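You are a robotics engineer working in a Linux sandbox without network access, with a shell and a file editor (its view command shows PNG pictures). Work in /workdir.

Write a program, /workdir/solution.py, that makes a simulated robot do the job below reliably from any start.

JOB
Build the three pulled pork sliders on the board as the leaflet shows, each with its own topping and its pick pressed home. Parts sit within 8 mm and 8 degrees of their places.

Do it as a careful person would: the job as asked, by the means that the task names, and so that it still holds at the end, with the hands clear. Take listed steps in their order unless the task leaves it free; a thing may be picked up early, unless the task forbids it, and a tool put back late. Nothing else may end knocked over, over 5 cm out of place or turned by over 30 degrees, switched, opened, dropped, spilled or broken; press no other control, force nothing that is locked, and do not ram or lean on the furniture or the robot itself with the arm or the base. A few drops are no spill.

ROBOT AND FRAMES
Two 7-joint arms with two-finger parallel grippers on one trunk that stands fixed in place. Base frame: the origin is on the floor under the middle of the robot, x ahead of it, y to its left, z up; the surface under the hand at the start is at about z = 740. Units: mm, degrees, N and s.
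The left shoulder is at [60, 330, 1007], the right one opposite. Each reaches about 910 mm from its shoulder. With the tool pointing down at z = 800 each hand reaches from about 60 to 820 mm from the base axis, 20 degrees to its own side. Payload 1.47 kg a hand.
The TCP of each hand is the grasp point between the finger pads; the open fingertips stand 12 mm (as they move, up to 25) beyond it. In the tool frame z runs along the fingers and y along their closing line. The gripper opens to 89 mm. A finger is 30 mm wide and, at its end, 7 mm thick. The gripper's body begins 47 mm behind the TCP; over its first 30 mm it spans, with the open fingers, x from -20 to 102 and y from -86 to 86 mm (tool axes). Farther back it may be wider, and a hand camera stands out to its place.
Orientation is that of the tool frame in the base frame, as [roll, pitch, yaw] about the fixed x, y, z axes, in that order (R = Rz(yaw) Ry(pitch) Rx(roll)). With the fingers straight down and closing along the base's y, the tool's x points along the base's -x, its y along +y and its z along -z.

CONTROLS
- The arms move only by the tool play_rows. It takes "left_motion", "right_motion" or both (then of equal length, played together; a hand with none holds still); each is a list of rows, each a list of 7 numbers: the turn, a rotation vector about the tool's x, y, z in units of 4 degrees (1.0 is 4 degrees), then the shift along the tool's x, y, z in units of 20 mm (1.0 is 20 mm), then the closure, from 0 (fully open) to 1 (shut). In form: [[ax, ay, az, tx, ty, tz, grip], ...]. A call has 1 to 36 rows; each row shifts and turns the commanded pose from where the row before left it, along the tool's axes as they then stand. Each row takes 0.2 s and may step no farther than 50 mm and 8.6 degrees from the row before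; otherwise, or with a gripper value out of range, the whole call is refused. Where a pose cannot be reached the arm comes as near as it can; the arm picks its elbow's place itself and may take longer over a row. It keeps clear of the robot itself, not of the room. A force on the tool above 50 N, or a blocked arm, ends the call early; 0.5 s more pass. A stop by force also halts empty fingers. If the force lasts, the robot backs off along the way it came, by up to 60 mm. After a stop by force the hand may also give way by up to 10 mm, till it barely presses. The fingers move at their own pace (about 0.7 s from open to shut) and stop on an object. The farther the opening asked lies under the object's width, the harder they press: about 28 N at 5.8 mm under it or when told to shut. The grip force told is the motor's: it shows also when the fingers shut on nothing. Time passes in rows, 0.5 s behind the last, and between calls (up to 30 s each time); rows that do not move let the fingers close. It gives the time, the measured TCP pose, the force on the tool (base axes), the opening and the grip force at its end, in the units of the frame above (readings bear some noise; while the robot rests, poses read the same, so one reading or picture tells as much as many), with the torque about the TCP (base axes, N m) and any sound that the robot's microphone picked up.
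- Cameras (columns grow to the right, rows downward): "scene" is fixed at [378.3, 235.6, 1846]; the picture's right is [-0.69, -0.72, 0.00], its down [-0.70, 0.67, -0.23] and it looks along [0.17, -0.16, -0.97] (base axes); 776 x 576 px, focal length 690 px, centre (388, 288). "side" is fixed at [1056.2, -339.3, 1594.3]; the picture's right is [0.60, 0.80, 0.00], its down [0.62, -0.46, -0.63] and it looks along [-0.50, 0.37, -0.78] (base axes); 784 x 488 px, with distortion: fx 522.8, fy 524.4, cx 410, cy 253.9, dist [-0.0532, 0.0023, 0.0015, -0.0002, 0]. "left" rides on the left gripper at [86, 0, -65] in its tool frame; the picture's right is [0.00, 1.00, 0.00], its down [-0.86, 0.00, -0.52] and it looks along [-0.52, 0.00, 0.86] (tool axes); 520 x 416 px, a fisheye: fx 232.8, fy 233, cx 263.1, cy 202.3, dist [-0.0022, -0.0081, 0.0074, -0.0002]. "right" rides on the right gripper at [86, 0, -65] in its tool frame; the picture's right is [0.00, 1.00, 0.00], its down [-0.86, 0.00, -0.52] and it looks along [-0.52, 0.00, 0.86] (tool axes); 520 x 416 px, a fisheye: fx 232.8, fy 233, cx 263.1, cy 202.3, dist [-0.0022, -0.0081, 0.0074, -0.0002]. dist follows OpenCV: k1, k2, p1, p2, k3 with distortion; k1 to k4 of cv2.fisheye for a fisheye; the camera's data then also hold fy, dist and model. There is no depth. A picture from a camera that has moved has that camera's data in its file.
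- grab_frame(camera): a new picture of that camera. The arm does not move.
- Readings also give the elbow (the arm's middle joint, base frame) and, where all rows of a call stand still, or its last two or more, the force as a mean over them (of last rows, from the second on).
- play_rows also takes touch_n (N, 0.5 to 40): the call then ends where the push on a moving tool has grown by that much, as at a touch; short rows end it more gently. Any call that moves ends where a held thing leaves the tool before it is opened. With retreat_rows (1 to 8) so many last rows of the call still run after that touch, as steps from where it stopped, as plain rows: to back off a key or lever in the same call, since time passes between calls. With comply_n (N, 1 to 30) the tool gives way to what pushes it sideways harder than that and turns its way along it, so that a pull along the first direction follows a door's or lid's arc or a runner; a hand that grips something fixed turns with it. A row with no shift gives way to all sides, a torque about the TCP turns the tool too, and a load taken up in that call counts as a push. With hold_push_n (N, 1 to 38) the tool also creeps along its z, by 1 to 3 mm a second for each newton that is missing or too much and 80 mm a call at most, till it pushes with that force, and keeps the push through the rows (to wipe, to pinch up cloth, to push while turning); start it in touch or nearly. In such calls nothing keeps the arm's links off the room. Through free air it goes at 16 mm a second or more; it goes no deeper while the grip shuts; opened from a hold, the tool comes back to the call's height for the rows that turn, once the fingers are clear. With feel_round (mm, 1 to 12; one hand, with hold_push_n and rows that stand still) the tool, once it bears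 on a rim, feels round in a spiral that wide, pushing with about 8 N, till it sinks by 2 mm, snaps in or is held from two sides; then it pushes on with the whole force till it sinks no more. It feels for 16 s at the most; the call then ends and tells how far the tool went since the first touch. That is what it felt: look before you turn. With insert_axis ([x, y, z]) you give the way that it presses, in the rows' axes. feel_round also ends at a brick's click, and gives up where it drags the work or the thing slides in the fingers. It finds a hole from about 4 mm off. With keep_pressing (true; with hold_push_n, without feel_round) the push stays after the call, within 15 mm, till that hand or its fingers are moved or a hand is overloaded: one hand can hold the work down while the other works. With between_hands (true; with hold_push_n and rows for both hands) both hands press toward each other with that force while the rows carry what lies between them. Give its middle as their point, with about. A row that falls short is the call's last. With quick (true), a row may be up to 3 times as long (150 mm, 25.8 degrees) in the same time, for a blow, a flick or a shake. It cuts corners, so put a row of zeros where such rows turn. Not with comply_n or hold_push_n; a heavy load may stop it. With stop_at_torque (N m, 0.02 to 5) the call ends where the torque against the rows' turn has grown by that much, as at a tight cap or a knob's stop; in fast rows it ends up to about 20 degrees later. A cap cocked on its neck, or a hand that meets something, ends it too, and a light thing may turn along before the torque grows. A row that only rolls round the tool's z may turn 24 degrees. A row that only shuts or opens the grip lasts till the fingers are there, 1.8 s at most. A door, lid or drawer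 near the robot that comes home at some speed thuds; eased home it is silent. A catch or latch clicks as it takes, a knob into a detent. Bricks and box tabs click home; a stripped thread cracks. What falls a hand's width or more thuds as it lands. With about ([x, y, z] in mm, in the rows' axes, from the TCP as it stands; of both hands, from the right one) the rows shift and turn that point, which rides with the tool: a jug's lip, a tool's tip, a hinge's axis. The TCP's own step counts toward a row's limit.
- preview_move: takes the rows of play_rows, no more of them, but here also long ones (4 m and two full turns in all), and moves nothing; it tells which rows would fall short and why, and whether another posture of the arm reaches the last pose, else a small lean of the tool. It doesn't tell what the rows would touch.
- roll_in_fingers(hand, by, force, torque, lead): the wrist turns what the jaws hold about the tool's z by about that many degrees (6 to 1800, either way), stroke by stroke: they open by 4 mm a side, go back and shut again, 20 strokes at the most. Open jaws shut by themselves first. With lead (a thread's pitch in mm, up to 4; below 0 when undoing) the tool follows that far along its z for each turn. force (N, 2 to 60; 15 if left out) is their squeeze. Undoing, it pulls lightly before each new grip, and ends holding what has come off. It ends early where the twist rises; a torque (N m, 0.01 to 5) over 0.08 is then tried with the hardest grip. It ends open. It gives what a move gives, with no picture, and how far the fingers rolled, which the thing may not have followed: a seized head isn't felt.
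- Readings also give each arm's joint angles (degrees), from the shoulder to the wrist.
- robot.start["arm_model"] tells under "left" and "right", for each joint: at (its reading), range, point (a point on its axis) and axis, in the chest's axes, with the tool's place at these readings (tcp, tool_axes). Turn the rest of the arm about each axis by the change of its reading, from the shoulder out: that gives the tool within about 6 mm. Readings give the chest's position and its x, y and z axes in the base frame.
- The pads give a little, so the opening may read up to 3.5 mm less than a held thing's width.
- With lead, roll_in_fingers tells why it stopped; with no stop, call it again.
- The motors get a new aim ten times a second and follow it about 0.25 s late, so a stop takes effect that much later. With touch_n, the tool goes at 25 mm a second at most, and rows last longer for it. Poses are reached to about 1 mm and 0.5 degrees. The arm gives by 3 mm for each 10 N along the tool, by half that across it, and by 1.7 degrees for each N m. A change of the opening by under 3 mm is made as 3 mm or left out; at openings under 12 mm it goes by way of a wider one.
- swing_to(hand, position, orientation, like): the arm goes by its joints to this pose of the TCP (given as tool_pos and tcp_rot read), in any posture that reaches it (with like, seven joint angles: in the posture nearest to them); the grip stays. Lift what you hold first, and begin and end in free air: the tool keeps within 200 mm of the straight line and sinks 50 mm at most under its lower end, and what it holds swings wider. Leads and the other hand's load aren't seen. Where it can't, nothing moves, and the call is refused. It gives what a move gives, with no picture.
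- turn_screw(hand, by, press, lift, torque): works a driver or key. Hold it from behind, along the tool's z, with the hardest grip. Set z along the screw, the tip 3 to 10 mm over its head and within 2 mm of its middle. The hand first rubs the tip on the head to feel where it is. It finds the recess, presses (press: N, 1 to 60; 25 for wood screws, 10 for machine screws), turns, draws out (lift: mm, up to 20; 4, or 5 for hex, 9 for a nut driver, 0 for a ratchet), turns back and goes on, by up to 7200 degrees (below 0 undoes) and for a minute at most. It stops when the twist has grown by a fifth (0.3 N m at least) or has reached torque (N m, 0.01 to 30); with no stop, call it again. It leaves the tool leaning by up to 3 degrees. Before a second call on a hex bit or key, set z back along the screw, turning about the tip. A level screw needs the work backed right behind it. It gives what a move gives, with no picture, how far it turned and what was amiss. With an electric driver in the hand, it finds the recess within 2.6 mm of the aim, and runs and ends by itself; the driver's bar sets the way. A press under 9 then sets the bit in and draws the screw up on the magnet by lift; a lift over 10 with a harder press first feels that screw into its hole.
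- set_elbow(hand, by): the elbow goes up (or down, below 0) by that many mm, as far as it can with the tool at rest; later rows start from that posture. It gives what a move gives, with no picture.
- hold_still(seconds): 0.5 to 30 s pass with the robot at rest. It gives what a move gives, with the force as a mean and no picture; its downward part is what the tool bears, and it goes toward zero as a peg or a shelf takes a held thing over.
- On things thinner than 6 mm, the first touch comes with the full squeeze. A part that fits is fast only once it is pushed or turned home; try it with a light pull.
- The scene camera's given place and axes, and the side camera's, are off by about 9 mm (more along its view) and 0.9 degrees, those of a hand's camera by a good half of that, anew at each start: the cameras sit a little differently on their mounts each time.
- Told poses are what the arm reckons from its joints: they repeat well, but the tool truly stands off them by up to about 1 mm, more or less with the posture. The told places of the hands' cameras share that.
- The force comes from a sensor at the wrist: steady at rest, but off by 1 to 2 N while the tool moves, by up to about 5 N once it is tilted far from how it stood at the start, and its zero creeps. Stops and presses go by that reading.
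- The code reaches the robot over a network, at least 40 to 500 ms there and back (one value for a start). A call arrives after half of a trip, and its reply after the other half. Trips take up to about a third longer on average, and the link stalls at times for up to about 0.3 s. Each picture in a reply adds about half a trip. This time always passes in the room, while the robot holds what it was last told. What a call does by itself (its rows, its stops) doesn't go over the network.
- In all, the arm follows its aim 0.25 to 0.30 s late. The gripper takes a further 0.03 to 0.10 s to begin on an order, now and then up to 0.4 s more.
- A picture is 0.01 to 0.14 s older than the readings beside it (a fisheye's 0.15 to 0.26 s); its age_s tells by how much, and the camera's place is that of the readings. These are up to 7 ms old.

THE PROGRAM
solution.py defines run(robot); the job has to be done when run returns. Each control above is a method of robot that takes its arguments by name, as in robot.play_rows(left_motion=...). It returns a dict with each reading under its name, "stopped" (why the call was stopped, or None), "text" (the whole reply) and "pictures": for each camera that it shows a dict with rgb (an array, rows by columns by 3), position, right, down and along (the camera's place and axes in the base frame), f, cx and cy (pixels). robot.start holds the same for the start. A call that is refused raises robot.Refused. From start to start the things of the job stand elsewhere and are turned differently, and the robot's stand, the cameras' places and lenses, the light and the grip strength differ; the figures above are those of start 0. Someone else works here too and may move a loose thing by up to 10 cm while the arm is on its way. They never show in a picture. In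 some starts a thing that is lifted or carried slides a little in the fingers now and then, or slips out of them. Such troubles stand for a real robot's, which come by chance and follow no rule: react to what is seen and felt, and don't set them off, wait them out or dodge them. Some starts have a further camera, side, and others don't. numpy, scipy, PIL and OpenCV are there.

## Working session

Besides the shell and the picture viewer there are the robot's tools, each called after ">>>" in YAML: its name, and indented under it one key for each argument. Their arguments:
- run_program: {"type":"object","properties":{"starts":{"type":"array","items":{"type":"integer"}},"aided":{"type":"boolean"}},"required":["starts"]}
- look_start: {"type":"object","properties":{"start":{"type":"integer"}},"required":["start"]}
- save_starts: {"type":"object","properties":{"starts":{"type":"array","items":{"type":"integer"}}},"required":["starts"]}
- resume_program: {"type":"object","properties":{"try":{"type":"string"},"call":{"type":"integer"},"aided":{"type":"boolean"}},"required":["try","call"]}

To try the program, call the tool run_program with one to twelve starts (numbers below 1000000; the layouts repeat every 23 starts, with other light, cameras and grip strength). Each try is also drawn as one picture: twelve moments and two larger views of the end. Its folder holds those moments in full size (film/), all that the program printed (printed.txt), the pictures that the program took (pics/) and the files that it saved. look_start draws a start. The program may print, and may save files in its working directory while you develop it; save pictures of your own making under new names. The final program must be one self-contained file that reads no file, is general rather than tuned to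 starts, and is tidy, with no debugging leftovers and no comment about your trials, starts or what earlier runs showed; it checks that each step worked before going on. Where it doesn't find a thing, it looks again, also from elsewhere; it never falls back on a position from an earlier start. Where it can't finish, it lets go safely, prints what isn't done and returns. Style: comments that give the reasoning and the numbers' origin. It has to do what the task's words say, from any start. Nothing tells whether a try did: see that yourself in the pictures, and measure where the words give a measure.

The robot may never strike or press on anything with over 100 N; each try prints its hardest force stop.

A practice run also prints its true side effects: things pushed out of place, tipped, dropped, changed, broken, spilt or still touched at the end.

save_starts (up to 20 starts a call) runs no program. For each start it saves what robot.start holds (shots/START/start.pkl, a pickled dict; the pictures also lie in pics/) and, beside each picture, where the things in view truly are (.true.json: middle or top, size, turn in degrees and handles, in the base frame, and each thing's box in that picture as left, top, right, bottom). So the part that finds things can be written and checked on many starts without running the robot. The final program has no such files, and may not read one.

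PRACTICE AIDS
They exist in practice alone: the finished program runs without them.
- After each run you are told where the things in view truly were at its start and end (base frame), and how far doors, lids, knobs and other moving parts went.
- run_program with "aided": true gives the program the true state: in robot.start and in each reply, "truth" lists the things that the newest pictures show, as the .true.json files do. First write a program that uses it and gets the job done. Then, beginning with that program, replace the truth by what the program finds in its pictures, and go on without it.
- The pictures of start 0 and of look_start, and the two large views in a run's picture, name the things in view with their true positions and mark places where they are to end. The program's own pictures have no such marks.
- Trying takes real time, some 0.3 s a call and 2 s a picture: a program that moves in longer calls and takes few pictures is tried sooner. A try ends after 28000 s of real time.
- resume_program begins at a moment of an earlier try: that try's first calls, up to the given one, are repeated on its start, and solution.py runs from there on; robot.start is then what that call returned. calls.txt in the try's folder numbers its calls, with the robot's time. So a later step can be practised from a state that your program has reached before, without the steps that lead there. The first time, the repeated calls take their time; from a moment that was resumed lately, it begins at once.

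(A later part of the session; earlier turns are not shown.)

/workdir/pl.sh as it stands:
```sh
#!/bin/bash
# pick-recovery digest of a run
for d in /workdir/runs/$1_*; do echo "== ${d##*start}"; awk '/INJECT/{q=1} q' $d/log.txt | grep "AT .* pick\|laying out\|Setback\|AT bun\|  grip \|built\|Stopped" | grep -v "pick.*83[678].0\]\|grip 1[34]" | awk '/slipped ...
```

>>> run_program:
  starts: [348,349,350,351,352,353,354,356]
  aided: true

```text
start 348: the program ran to its end; ended at 891 s after 478 calls; force stops 0; side effects: none; picture: runs/098_start348/film.png
truly, at the start (base frame, mm): slider board middle [521.0, -33.0, 749.0], turned -31.0 degrees; bun bottom middle [590.0, 417.0, 752.0], turned -105.0 degrees; pulled pork portion middle [736.0, -242.0, 753.0], turned -91.0 degrees; coleslaw portion middle [591.0, -305.0, 749.0], turned -95.0 degrees; bun top middle [680.0, 393.0, 757.0], turned -105.0 degrees; bun bottom middle [568.0, 335.0, 752.0], turned -105.0 degrees; pulled pork portion middle [735.0, -327.0, 753.0], turned -91.0 degrees; pickle slice middle [585.0, -382.0, 749.0], turned -95.0 degrees; bun top middle [658.0, 311.0, 757.0], turned -105.0 degrees; bun bottom middle [545.0, 253.0, 752.0], turned -105.0 degrees; pulled pork portion middle [734.0, -412.0, 753.0], turned -91.0 degrees; onion slice middle [597.0, -227.0, 749.0], turned -95.0 degrees; bun top middle [636.0, 229.0, 757.0], turned -105.0 degrees; yellow pick middle [778.0, 17.0, 777.0], turned -87.0 degrees; green pick middle [781.0, -28.0, 777.0], turned -87.0 degrees; purple pick middle [776.0, 62.0, 777.0], turned -87.0 degrees
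truly, at the end (base frame, mm): slider board middle [521.0, -33.0, 749.0], turned -31.0 degrees; bun bottom middle [445.0, 12.0, 766.0], turned -156.0 degrees; pulled pork portion middle [595.0, -80.0, 783.0], turned -73.0 degrees; coleslaw portion middle [444.0, 11.0, 797.0], turned -56.0 degrees; bun top middle [447.0, 13.0, 815.0], turned -150.0 degrees; bun bottom middle [520.0, -32.0, 766.0], turned -141.0 degrees; pulled pork portion middle [519.0, -34.0, 783.0], turned -58.0 degrees; pickle slice middle [520.0, -34.0, 796.0], turned -26.0 degrees; bun top middle [521.0, -35.0, 814.0], turned -140.0 degrees; bun bottom middle [598.0, -79.0, 766.0], turned -134.0 degrees; pulled pork portion middle [443.0, 12.0, 783.0], turned 32.0 degrees; onion slice middle [596.0, -79.0, 797.0], turned -80.0 degrees; bun top middle [598.0, -78.0, 815.0], turned -146.0 degrees; yellow pick middle [447.0, 13.0, 838.0], turned 158.0 degrees; green pick middle [521.0, -35.0, 837.0], turned -47.0 degrees; purple pick middle [598.0, -78.0, 838.0], turned 176.0 degrees

start 349: the program ran to its end; ended at 974 s after 565 calls; force stops 0; side effects: none; picture: runs/098_start349/film.png
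truly, at the start (base frame, mm): slider board middle [615.0, 73.0, 749.0], turned -169.0 degrees; bun bottom middle [552.0, 430.0, 752.0], turned -92.0 degrees; pulled pork portion middle [711.0, -147.0, 753.0], turned -75.0 degrees; coleslaw portion middle [527.0, -235.0, 749.0], turned -72.0 degrees; bun top middle [646.0, 426.0, 757.0], turned -92.0 degrees; bun bottom middle [549.0, 345.0, 752.0], turned -92.0 degrees; pulled pork portion middle [733.0, -229.0, 753.0], turned -75.0 degrees; pickle slice middle [551.0, -309.0, 749.0], turned -72.0 degrees; bun top middle [643.0, 342.0, 757.0], turned -92.0 degrees; bun bottom middle [546.0, 260.0, 752.0], turned -92.0 degrees; pulled pork portion middle [755.0, -311.0, 753.0], turned -75.0 degrees; onion slice middle [503.0, -160.0, 749.0], turned -72.0 degrees; bun top middle [640.0, 257.0, 757.0], turned -92.0 degrees; yellow pick middle [803.0, 5.0, 777.0], turned -90.0 degrees; green pick middle [802.0, -40.0, 777.0], turned -90.0 degrees; purple pick middle [803.0, 50.0, 777.0], turned -90.0 degrees
truly, at the end (base frame, mm): slider board middle [615.0, 73.0, 749.0], turned -169.0 degrees; bun bottom middle [527.0, 56.0, 766.0], turned -133.0 degrees; pulled pork portion middle [701.0, 89.0, 783.0], turned -58.0 degrees; coleslaw portion middle [702.0, 90.0, 797.0], turned -51.0 degrees; bun top middle [529.0, 56.0, 815.0], turned -132.0 degrees; bun bottom middle [615.0, 73.0, 766.0], turned -118.0 degrees; pulled pork portion middle [615.0, 71.0, 783.0], turned -47.0 degrees; pickle slice middle [615.0, 73.0, 796.0], turned -39.0 degrees; bun top middle [614.0, 73.0, 814.0], turned -122.0 degrees; bun bottom middle [703.0, 91.0, 766.0], turned -103.0 degrees; pulled pork portion middle [528.0, 55.0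, 783.0], turned -39.0 degrees; onion slice middle [528.0, 55.0, 797.0], turned -54.0 degrees; bun top middle [705.0, 91.0, 815.0], turned -105.0 degrees; yellow pick middle [705.0, 91.0, 838.0], turned 41.0 degrees; green pick middle [614.0, 73.0, 837.0], turned -118.0 degrees; purple pick middle [529.0, 56.0, 838.0], turned -57.0 degrees

start 350: the program ran to its end; ended at 849 s after 507 calls; force stops 0; side effects: none; picture: runs/098_start350/film.png
truly, at the start (base frame, mm): slider board middle [584.0, -6.0, 749.0], turned -54.0 degrees; bun bottom middle [588.0, 429.0, 752.0], turned -105.0 degrees; pulled pork portion middle [733.0, -227.0, 753.0], turned -95.0 degrees; coleslaw portion middle [579.0, -354.0, 749.0], turned -92.0 degrees; bun top middle [679.0, 406.0, 757.0], turned -105.0 degrees; bun bottom middle [566.0, 347.0, 752.0], turned -105.0 degrees; pulled pork portion middle [727.0, -312.0, 753.0], turned -95.0 degrees; pickle slice middle [576.0, -432.0, 749.0], turned -92.0 degrees; bun top middle [657.0, 323.0, 757.0], turned -105.0 degrees; bun bottom middle [545.0, 265.0, 752.0], turned -105.0 degrees; pulled pork portion middle [720.0, -397.0, 753.0], turned -95.0 degrees; onion slice middle [583.0, -276.0, 749.0], turned -92.0 degrees; bun top middle [636.0, 241.0, 757.0], turned -105.0 degrees; yellow pick middle [781.0, -36.0, 777.0], turned -90.0 degrees; green pick middle [781.0, -81.0, 777.0], turned -90.0 degrees; purple pick middle [781.0, 9.0, 777.0], turned -90.0 degrees
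truly, at the end (base frame, mm): slider board middle [584.0, -6.0, 749.0], turned -54.0 degrees; bun bottom middle [532.0, 65.0, 766.0], turned -146.0 degrees; pulled pork portion middle [634.0, -78.0, 783.0], turned -79.0 degrees; coleslaw portion middle [531.0, 64.0, 797.0], turned -50.0 degrees; bun top middle [531.0, 67.0, 815.0], turned -141.0 degrees; bun bottom middle [584.0, -4.0, 766.0], turned -139.0 degrees; pulled pork portion middle [582.0, -5.0, 783.0], turned -64.0 degrees; pickle slice middle [583.0, -7.0, 797.0], turned -127.0 degrees; bun top middle [583.0, -5.0, 815.0], turned -132.0 degrees; bun bottom middle [635.0, -77.0, 766.0], turned -148.0 degrees; pulled pork portion middle [529.0, 63.0, 783.0], turned -49.0 degrees; onion slice middle [636.0, -78.0, 797.0], turned -75.0 degrees; bun top middle [637.0, -78.0, 815.0], turned -145.0 degrees; yellow pick middle [531.0, 67.0, 838.0], turned 135.0 degrees; green pick middle [583.0, -5.0, 838.0], turned 84.0 degrees; purple pick middle [637.0, -78.0, 838.0], turned 16.0 degrees

start 351: the program ran to its end; ended at 769 s after 465 calls; force stops 0; side effects: none; picture: runs/098_start351/film.png
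truly, at the start (base frame, mm): slider board middle [572.0, -55.0, 749.0], turned 151.0 degrees; bun bottom middle [582.0, 380.0, 752.0], turned -110.0 degrees; pulled pork portion middle [678.0, -319.0, 753.0], turned -92.0 degrees; coleslaw portion middle [481.0, -361.0, 749.0], turned -104.0 degrees; bun top middle [670.0, 349.0, 757.0], turned -110.0 degrees; bun bottom middle [553.0, 300.0, 752.0], turned -110.0 degrees; pulled pork portion middle [675.0, -404.0, 753.0], turned -92.0 degrees; pickle slice middle [462.0, -437.0, 749.0], turned -104.0 degrees; bun top middle [642.0, 269.0, 757.0], turned -110.0 degrees; bun bottom middle [525.0, 220.0, 752.0], turned -110.0 degrees; pulled pork portion middle [673.0, -489.0, 753.0], turned -92.0 degrees; onion slice middle [500.0, -286.0, 749.0], turned -104.0 degrees; bun top middle [613.0, 189.0, 757.0], turned -110.0 degrees; yellow pick middle [768.0, -33.0, 777.0], turned -90.0 degrees; green pick middle [768.0, -78.0, 777.0], turned -90.0 degrees; purple pick middle [768.0, 12.0, 777.0], turned -90.0 degrees
truly, at the end (base frame, mm): slider board middle [572.0, -55.0, 749.0], turned 151.0 degrees; bun bottom middle [494.0, -13.0, 766.0], turned -155.0 degrees; pulled pork portion middle [650.0, -98.0, 783.0], turned -72.0 degrees; coleslaw portion middle [493.0, -14.0, 797.0], turned -64.0 degrees; bun top middle [498.0, -12.0, 815.0], turned -150.0 degrees; bun bottom middle [572.0, -55.0, 766.0], turned -143.0 degrees; pulled pork portion middle [571.0, -56.0, 783.0], turned -56.0 degrees; pickle slice middle [572.0, -56.0, 797.0], turned -61.0 degrees; bun top middle [573.0, -53.0, 815.0], turned -139.0 degrees; bun bottom middle [651.0, -95.0, 766.0], turned -133.0 degrees; pulled pork portion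 middle [493.0, -15.0, 783.0], turned -41.0 degrees; onion slice middle [651.0, -97.0, 797.0], turned -92.0 degrees; bun top middle [651.0, -98.0, 815.0], turned -101.0 degrees; yellow pick middle [498.0, -12.0, 838.0], turned -99.0 degrees; green pick middle [573.0, -53.0, 838.0], turned 20.0 degrees; purple pick middle [651.0, -98.0, 838.0], turned -79.0 degrees

start 352: the program ran to its end; ended at 740 s after 424 calls; force stops 0; side effects: none; picture: runs/098_start352/film.png
truly, at the start (base frame, mm): slider board middle [537.0, 4.0, 749.0], turned -133.0 degrees; bun bottom middle [560.0, 425.0, 752.0], turned -69.0 degrees; pulled pork portion middle [700.0, -249.0, 753.0], turned -85.0 degrees; coleslaw portion middle [546.0, -307.0, 749.0], turned -92.0 degrees; bun top middle [648.0, 459.0, 757.0], turned -69.0 degrees; bun bottom middle [591.0, 345.0, 752.0], turned -69.0 degrees; pulled pork portion middle [707.0, -334.0, 753.0], turned -85.0 degrees; pickle slice middle [544.0, -385.0, 749.0], turned -92.0 degrees; bun top middle [679.0, 379.0, 757.0], turned -69.0 degrees; bun bottom middle [622.0, 266.0, 752.0], turned -69.0 degrees; pulled pork portion middle [713.0, -419.0, 753.0], turned -85.0 degrees; onion slice middle [549.0, -229.0, 749.0], turned -92.0 degrees; bun top middle [709.0, 300.0, 757.0], turned -69.0 degrees; yellow pick middle [743.0, 73.0, 777.0], turned -96.0 degrees; green pick middle [738.0, 28.0, 777.0], turned -96.0 degrees; purple pick middle [748.0, 118.0, 777.0], turned -96.0 degrees
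truly, at the end (base frame, mm): slider board middle [537.0, 4.0, 749.0], turned -133.0 degrees; bun bottom middle [475.0, -60.0, 766.0], turned -107.0 degrees; pulled pork portion middle [598.0, 67.0, 783.0], turned -56.0 degrees; coleslaw portion middle [597.0, 69.0, 797.0], turned -58.0 degrees; bun top middle [477.0, -62.0, 815.0], turned -122.0 degrees; bun bottom middle [535.0, 5.0, 766.0], turned -90.0 degrees; pulled pork portion middle [535.0, 2.0, 783.0], turned -49.0 degrees; pickle slice middle [536.0, 3.0, 797.0], turned 24.0 degrees; bun top middle [539.0, 9.0, 815.0], turned -92.0 degrees; bun bottom middle [596.0, 69.0, 766.0], turned -89.0 degrees; pulled pork portion middle [475.0, -60.0, 783.0], turned -46.0 degrees; onion slice middle [478.0, -61.0, 797.0], turned -71.0 degrees; bun top middle [597.0, 67.0, 815.0], turned -91.0 degrees; yellow pick middle [597.0, 67.0, 838.0], turned -102.0 degrees; green pick middle [539.0, 9.0, 838.0], turned -6.0 degrees; purple pick middle [477.0, -62.0, 838.0], turned -124.0 degrees

start 353: the program ran to its end; ended at 888 s after 429 calls; force stops 0; side effects: none; picture: runs/098_start353/film.png
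truly, at the start (base frame, mm): slider board middle [505.0, 75.0, 749.0], turned 31.0 degrees; bun bottom middle [540.0, 455.0, 752.0], turned -74.0 degrees; pulled pork portion middle [662.0, -144.0, 753.0], turned -81.0 degrees; coleslaw portion middle [447.0, -207.0, 749.0], turned -61.0 degrees; bun top middle [631.0, 481.0, 757.0], turned -74.0 degrees; bun bottom middle [564.0, 374.0, 752.0], turned -74.0 degrees; pulled pork portion middle [674.0, -228.0, 753.0], turned -81.0 degrees; pickle slice middle [486.0, -275.0, 749.0], turned -61.0 degrees; bun top middle [654.0, 399.0, 757.0], turned -74.0 degrees; bun bottom middle [587.0, 292.0, 752.0], turned -74.0 degrees; pulled pork portion middle [687.0, -312.0, 753.0], turned -81.0 degrees; onion slice middle [409.0, -140.0, 749.0], turned -61.0 degrees; bun top middle [677.0, 318.0, 757.0], turned -74.0 degrees; yellow pick middle [733.0, 9.0, 777.0], turned -124.0 degrees; green pick middle [708.0, -28.0, 777.0], turned -124.0 degrees; purple pick middle [758.0, 47.0, 777.0], turned -124.0 degrees
truly, at the end (base frame, mm): slider board middle [505.0, 75.0, 749.0], turned 31.0 degrees; bun bottom middle [428.0, 30.0, 766.0], turned -102.0 degrees; pulled pork portion middle [580.0, 121.0, 783.0], turned -59.0 degrees; coleslaw portion middle [582.0, 119.0, 797.0], turned -37.0 degrees; bun top middle [428.0, 32.0, 815.0], turned -124.0 degrees; bun bottom middle [504.0, 76.0, 766.0], turned -93.0 degrees; pulled pork portion middle [507.0, 72.0, 783.0], turned -49.0 degrees; pickle slice middle [506.0, 74.0, 796.0], turned -24.0 degrees; bun top middle [506.0, 75.0, 814.0], turned -109.0 degrees; bun bottom middle [580.0, 121.0, 766.0], turned -77.0 degrees; pulled pork portion middle [429.0, 29.0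, 783.0], turned -38.0 degrees; onion slice middle [430.0, 30.0, 797.0], turned -45.0 degrees; bun top middle [582.0, 120.0, 815.0], turned -97.0 degrees; yellow pick middle [582.0, 120.0, 838.0], turned -121.0 degrees; green pick middle [506.0, 75.0, 837.0], turned -110.0 degrees; purple pick middle [428.0, 32.0, 838.0], turned 149.0 degrees

start 354: the program ran to its end; ended at 963 s after 557 calls; force stops 0; side effects: none; picture: runs/098_start354/film.png
truly, at the start (base frame, mm): slider board middle [656.0, 12.0, 749.0], turned -93.0 degrees; bun bottom middle [589.0, 447.0, 752.0], turned -106.0 degrees; pulled pork portion middle [757.0, -260.0, 753.0], turned -101.0 degrees; coleslaw portion middle [542.0, -308.0, 749.0], turned -87.0 degrees; bun top middle [680.0, 422.0, 757.0], turned -106.0 degrees; bun bottom middle [566.0, 365.0, 752.0], turned -106.0 degrees; pulled pork portion middle [741.0, -343.0, 753.0], turned -101.0 degrees; pickle slice middle [546.0, -385.0, 749.0], turned -87.0 degrees; bun top middle [657.0, 340.0, 757.0], turned -106.0 degrees; bun bottom middle [544.0, 283.0, 752.0], turned -106.0 degrees; pulled pork portion middle [725.0, -427.0, 753.0], turned -101.0 degrees; onion slice middle [537.0, -230.0, 749.0], turned -87.0 degrees; bun top middle [634.0, 258.0, 757.0], turned -106.0 degrees; yellow pick middle [798.0, -113.0, 777.0], turned -76.0 degrees; green pick middle [808.0, -157.0, 777.0], turned -76.0 degrees; purple pick middle [787.0, -70.0, 777.0], turned -76.0 degrees
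truly, at the end (base frame, mm): slider board middle [656.0, 12.0, 749.0], turned -93.0 degrees; bun bottom middle [650.0, -77.0, 766.0], turned -152.0 degrees; pulled pork portion middle [660.0, 101.0, 783.0], turned -115.0 degrees; coleslaw portion middle [661.0, 98.0, 797.0], turned -63.0 degrees; bun top middle [647.0, -76.0, 815.0], turned -153.0 degrees; bun bottom middle [656.0, 11.0, 766.0], turned -137.0 degrees; pulled pork portion middle [657.0, 10.0, 783.0], turned -70.0 degrees; pickle slice middle [656.0, 12.0, 796.0], turned -50.0 degrees; bun top middle [657.0, 11.0, 815.0], turned -130.0 degrees; bun bottom middle [661.0, 99.0, 766.0], turned -120.0 degrees; pulled pork portion middle [650.0, -78.0, 783.0], turned -74.0 degrees; onion slice middle [651.0, -77.0, 797.0], turned -75.0 degrees; bun top middle [659.0, 100.0, 815.0], turned -120.0 degrees; yellow pick middle [659.0, 100.0, 838.0], turned 98.0 degrees; green pick middle [657.0, 11.0, 837.0], turned -59.0 degrees; purple pick middle [647.0, -76.0, 838.0], turned 50.0 degrees

start 356: the program ran to its end; ended at 729 s after 423 calls; force stops 0; side effects: none; picture: runs/098_start356/film.png
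truly, at the start (base frame, mm): slider board middle [542.0, 42.0, 749.0], turned -150.0 degrees; bun bottom middle [620.0, 510.0, 752.0], turned -109.0 degrees; pulled pork portion middle [701.0, -173.0, 753.0], turned -86.0 degrees; coleslaw portion middle [511.0, -265.0, 749.0], turned -84.0 degrees; bun top middle [709.0, 479.0, 757.0], turned -109.0 degrees; bun bottom middle [592.0, 430.0, 752.0], turned -109.0 degrees; pulled pork portion middle [706.0, -258.0, 753.0], turned -86.0 degrees; pickle slice middle [520.0, -343.0, 749.0], turned -84.0 degrees; bun top middle [681.0, 399.0, 757.0], turned -109.0 degrees; bun bottom middle [564.0, 350.0, 752.0], turned -109.0 degrees; pulled pork portion middle [712.0, -343.0, 753.0], turned -86.0 degrees; onion slice middle [502.0, -187.0, 749.0], turned -84.0 degrees; bun top middle [653.0, 319.0, 757.0], turned -109.0 degrees; yellow pick middle [739.0, 91.0, 777.0], turned -85.0 degrees; green pick middle [743.0, 46.0, 777.0], turned -85.0 degrees; purple pick middle [735.0, 136.0, 777.0], turned -85.0 degrees
truly, at the end (base frame, mm): slider board middle [542.0, 42.0, 749.0], turned -150.0 degrees; bun bottom middle [464.0, -1.0, 766.0], turned -167.0 degrees; pulled pork portion middle [618.0, 85.0, 783.0], turned -64.0 degrees; coleslaw portion middle [619.0, 86.0, 797.0], turned -56.0 degrees; bun top middle [466.0, -3.0, 815.0], turned -162.0 degrees; bun bottom middle [541.0, 42.0, 766.0], turned -150.0 degrees; pulled pork portion middle [541.0, 42.0, 783.0], turned -55.0 degrees; pickle slice middle [542.0, 41.0, 797.0], turned -44.0 degrees; bun top middle [542.0, 42.0, 815.0], turned -147.0 degrees; bun bottom middle [619.0, 87.0, 766.0], turned -135.0 degrees; pulled pork portion middle [465.0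, -2.0, 783.0], turned -45.0 degrees; onion slice middle [466.0, -4.0, 797.0], turned -63.0 degrees; bun top middle [618.0, 85.0, 815.0], turned -131.0 degrees; yellow pick middle [618.0, 85.0, 838.0], turned -158.0 degrees; green pick middle [542.0, 42.0, 838.0], turned -93.0 degrees; purple pick middle [466.0, -3.0, 838.0], turned 66.0 degrees
```

```bash
cd /workdir && ./pl.sh 097 16
```

```text
== /workdir/runs/097_*awk: fatal: cannot open file `/workdir/runs/097_*/log.txt' for reading: No such file or directory
```

```bash
cd /workdir && ls && cat mk.sh && wc -l w/p1.py w/p2.py w/p3.py && ./pl.sh 098 16 | head -150
```

```text
__pycache__
ev.sh
gr.sh
lg.sh
mk.sh
pics
pl.sh
runs
shots
sl.sh
slipmk.sh
solution.py
start0
w
#!/bin/bash
# ./mk.sh -> development build with harness;  ./mk.sh final -> clean file
cd /workdir; cat w/p1.py w/p2.py w/p3.py > w/sol.py
if [ "$1" = final ]; then grep -v '# DBG$' w/sol.py > solution.py; else cat w/sol.py w/harness.py > solution.py; fi
python3 -m py_compile solution.py && python3 -m pyflakes solution.py 2>/dev/null
true
  552 w/p1.py
  196 w/p2.py
  753 w/p3.py
 1501 total
== 348
249  purple pick slipped.
255 ~ AT purple pick [571, 6, 759] tilt 119 pic 65
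264 laying out right [568.2   5.9 718.3] turn -32 skew 0 tilt 0 gap 17
272 grip 9 27.8 [0.3 0.4 1.8]
281 ~ AT purple pick [501, -528, 745] tilt 85 pic 72
328  green pick slipped.
332 ~ AT green pick [616, 19, 745] tilt 85 pic 82
340 laying out left [625.2  -0.3 702.2] turn -34 skew 0 tilt 50 gap 22
357 ~ AT green pick [506, 130, 745] tilt 85 pic 89
406  yellow pick slipped.
410 ~ AT yellow pick [600, 89, 745] tilt 85 pic 99
418 laying out right [582.7  79.1 701.2] turn -10 skew 0 tilt 0 gap 22
435 ~ AT yellow pick [510, -526, 745] tilt 85 pic 106
477 The three sliders are built.
== 349
273  yellow pick slipped.
277 ~ AT yellow pick [664, 119, 763] tilt 85 pic 71
285 laying out left [642.6 117.9 720.6] turn 43 skew 0 tilt 15 gap 22
302 ~ AT yellow pick [399, -45, 745] tilt 85 pic 78
310 laying out left [384.6 -29.  699.9] turn -0 skew -0 tilt 0 gap 22
327 ~ AT yellow pick [435, 535, 745] tilt 85 pic 85
383  green pick slipped.
389 ~ AT green pick [665, 0, 745] tilt 85 pic 95
398 laying out right [690.5   2.8 696.3] turn -19 skew 0 tilt 15 gap 15
405 grip 3.2 24.6 [ 0.  -0.5  0.1]
409  green pick slipped.
415 ~ AT green pick [710, 9, 745] tilt 85 pic 102
423 laying out right [718.9  11.1 699. ] turn -14 skew 0 tilt 30 gap 17
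432 grip 8.7 27.8 [ 0.  -0.5  0.2]
441 ~ AT green pick [540, -424, 745] tilt 85 pic 109
491  purple pick slipped.
== 350
278  purple pick slipped.
283 ~ AT purple pick [703, 104, 745] tilt 85 pic 71
292 laying out right [692.8  86.6 702.9] turn 30 skew 0 tilt 30 gap 22
309 ~ AT purple pick [329, 79, 745] tilt 85 pic 78
356  green pick slipped.
360 ~ AT green pick [735, -28, 746] tilt 86 pic 88
368 laying out right [715.  -33.4 700.5] turn -5 skew 0 tilt 15 gap 22
384 ~ AT green pick [330, 79, 745] tilt 85 pic 95
432  yellow pick slipped.
437 ~ AT yellow pick [695, 123, 745] tilt 85 pic 105
445 laying out right [674.2 118.5 700.1] turn -23 skew 0 tilt 30 gap 22
463 ~ AT yellow pick [330, 77, 745] tilt 85 pic 112
506 The three sliders are built.
== 351
311  green pick slipped.
315 ~ AT green pick [582, -246, 745] tilt 85 pic 77
323 laying out right [ 588.  -225.1  701.9] turn 67 skew -0 tilt 0 gap 22
340 ~ AT green pick [362, 53, 745] tilt 85 pic 84
389  yellow pick slipped.
393 ~ AT yellow pick [611, 1, 756] tilt 110 pic 94
405 laying out right [611.8  20.6 701.9] turn 56 skew 0 tilt 0 gap 22
424 ~ AT yellow pick [361, 55, 745] tilt 85 pic 101
458 ~ AT bun top [498, -12, 815] tilt 0 pic 108
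464 The three sliders are built.
== 352
278  green pick slipped.
282 ~ AT green pick [611, 7, 763] tilt 84 pic 67
290 laying out left [622.3   4.2 717.4] turn 11 skew 0 tilt 0 gap 17
297 grip 8.8 23.3 [-0.6  0.4  0. ]
306 ~ AT green pick [507, 534, 745] tilt 85 pic 74
341 ~ AT bun top [539, 9, 815] tilt 0 pic 81
354  purple pick slipped.
357 ~ AT purple pick [638, 16, 756] tilt 60 pic 84
365 laying out left [621.   23.1 720.9] turn 8 skew -0 tilt 0 gap 22
381 ~ AT purple pick [503, 532, 745] tilt 85 pic 91
423 The three sliders are built.
== 353
279  green pick slipped.
285 ~ AT green pick [558, -134, 745] tilt 85 pic 67
294 laying out left [ 559.9 -154.1  701. ] turn -43 skew 0 tilt 15 gap 22
311 ~ AT green pick [424, 557, 745] tilt 85 pic 74
359  purple pick slipped.
364 ~ AT purple pick [568, 1, 745] tilt 85 pic 84
372 laying out left [562.1  21.7 701.5] turn -42 skew 0 tilt 0 gap 22
389 ~ AT purple pick [446, 578, 745] tilt 85 pic 91
428 The three sliders are built.
== 354
353  yellow pick slipped.
358 ~ AT yellow pick [772, 25, 745] tilt 85 pic 94
366 laying out left [762.5  44.4 700. ] turn -41 skew 0 tilt 30 gap 22
383 ~ AT yellow pick [415, -7, 745] tilt 85 pic 101
461  purple pick slipped.
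465 ~ AT purple pick [722, -130, 745] tilt 85 pic 115
473 laying out right [ 703.7 -148.4  699.6] turn 29 skew 0 tilt 50 gap 15
483  fingers got no clean hold of the purple pick.
497 laying out right [ 736.8 -115.2  701.2] turn 27 skew 0 tilt 50 gap 22
513 ~ AT bun top [647, -76, 815] tilt 0 pic 129
513 ~ AT purple pick [432, -16, 745] tilt 85 pic 129
556 The three sliders are built.
== 356
247  yellow pick slipped.
251 ~ AT yellow pick [646, 205, 745] tilt 85 pic 63
259 laying out left [657.6 188.6 700. ] turn -41 skew 0 tilt 0 gap 22
275 ~ AT yellow pick [509, 234, 745] tilt 85 pic 70
350  purple pick slipped.
354 ~ AT purple pick [362, 198, 745] tilt 85 pic 84
364 laying out right [355.6 217.4 702.9] turn 49 skew 0 tilt 0 gap 22
380 ~ AT purple pick [334, 75, 745] tilt 85 pic 92
422 The three sliders are built.
```

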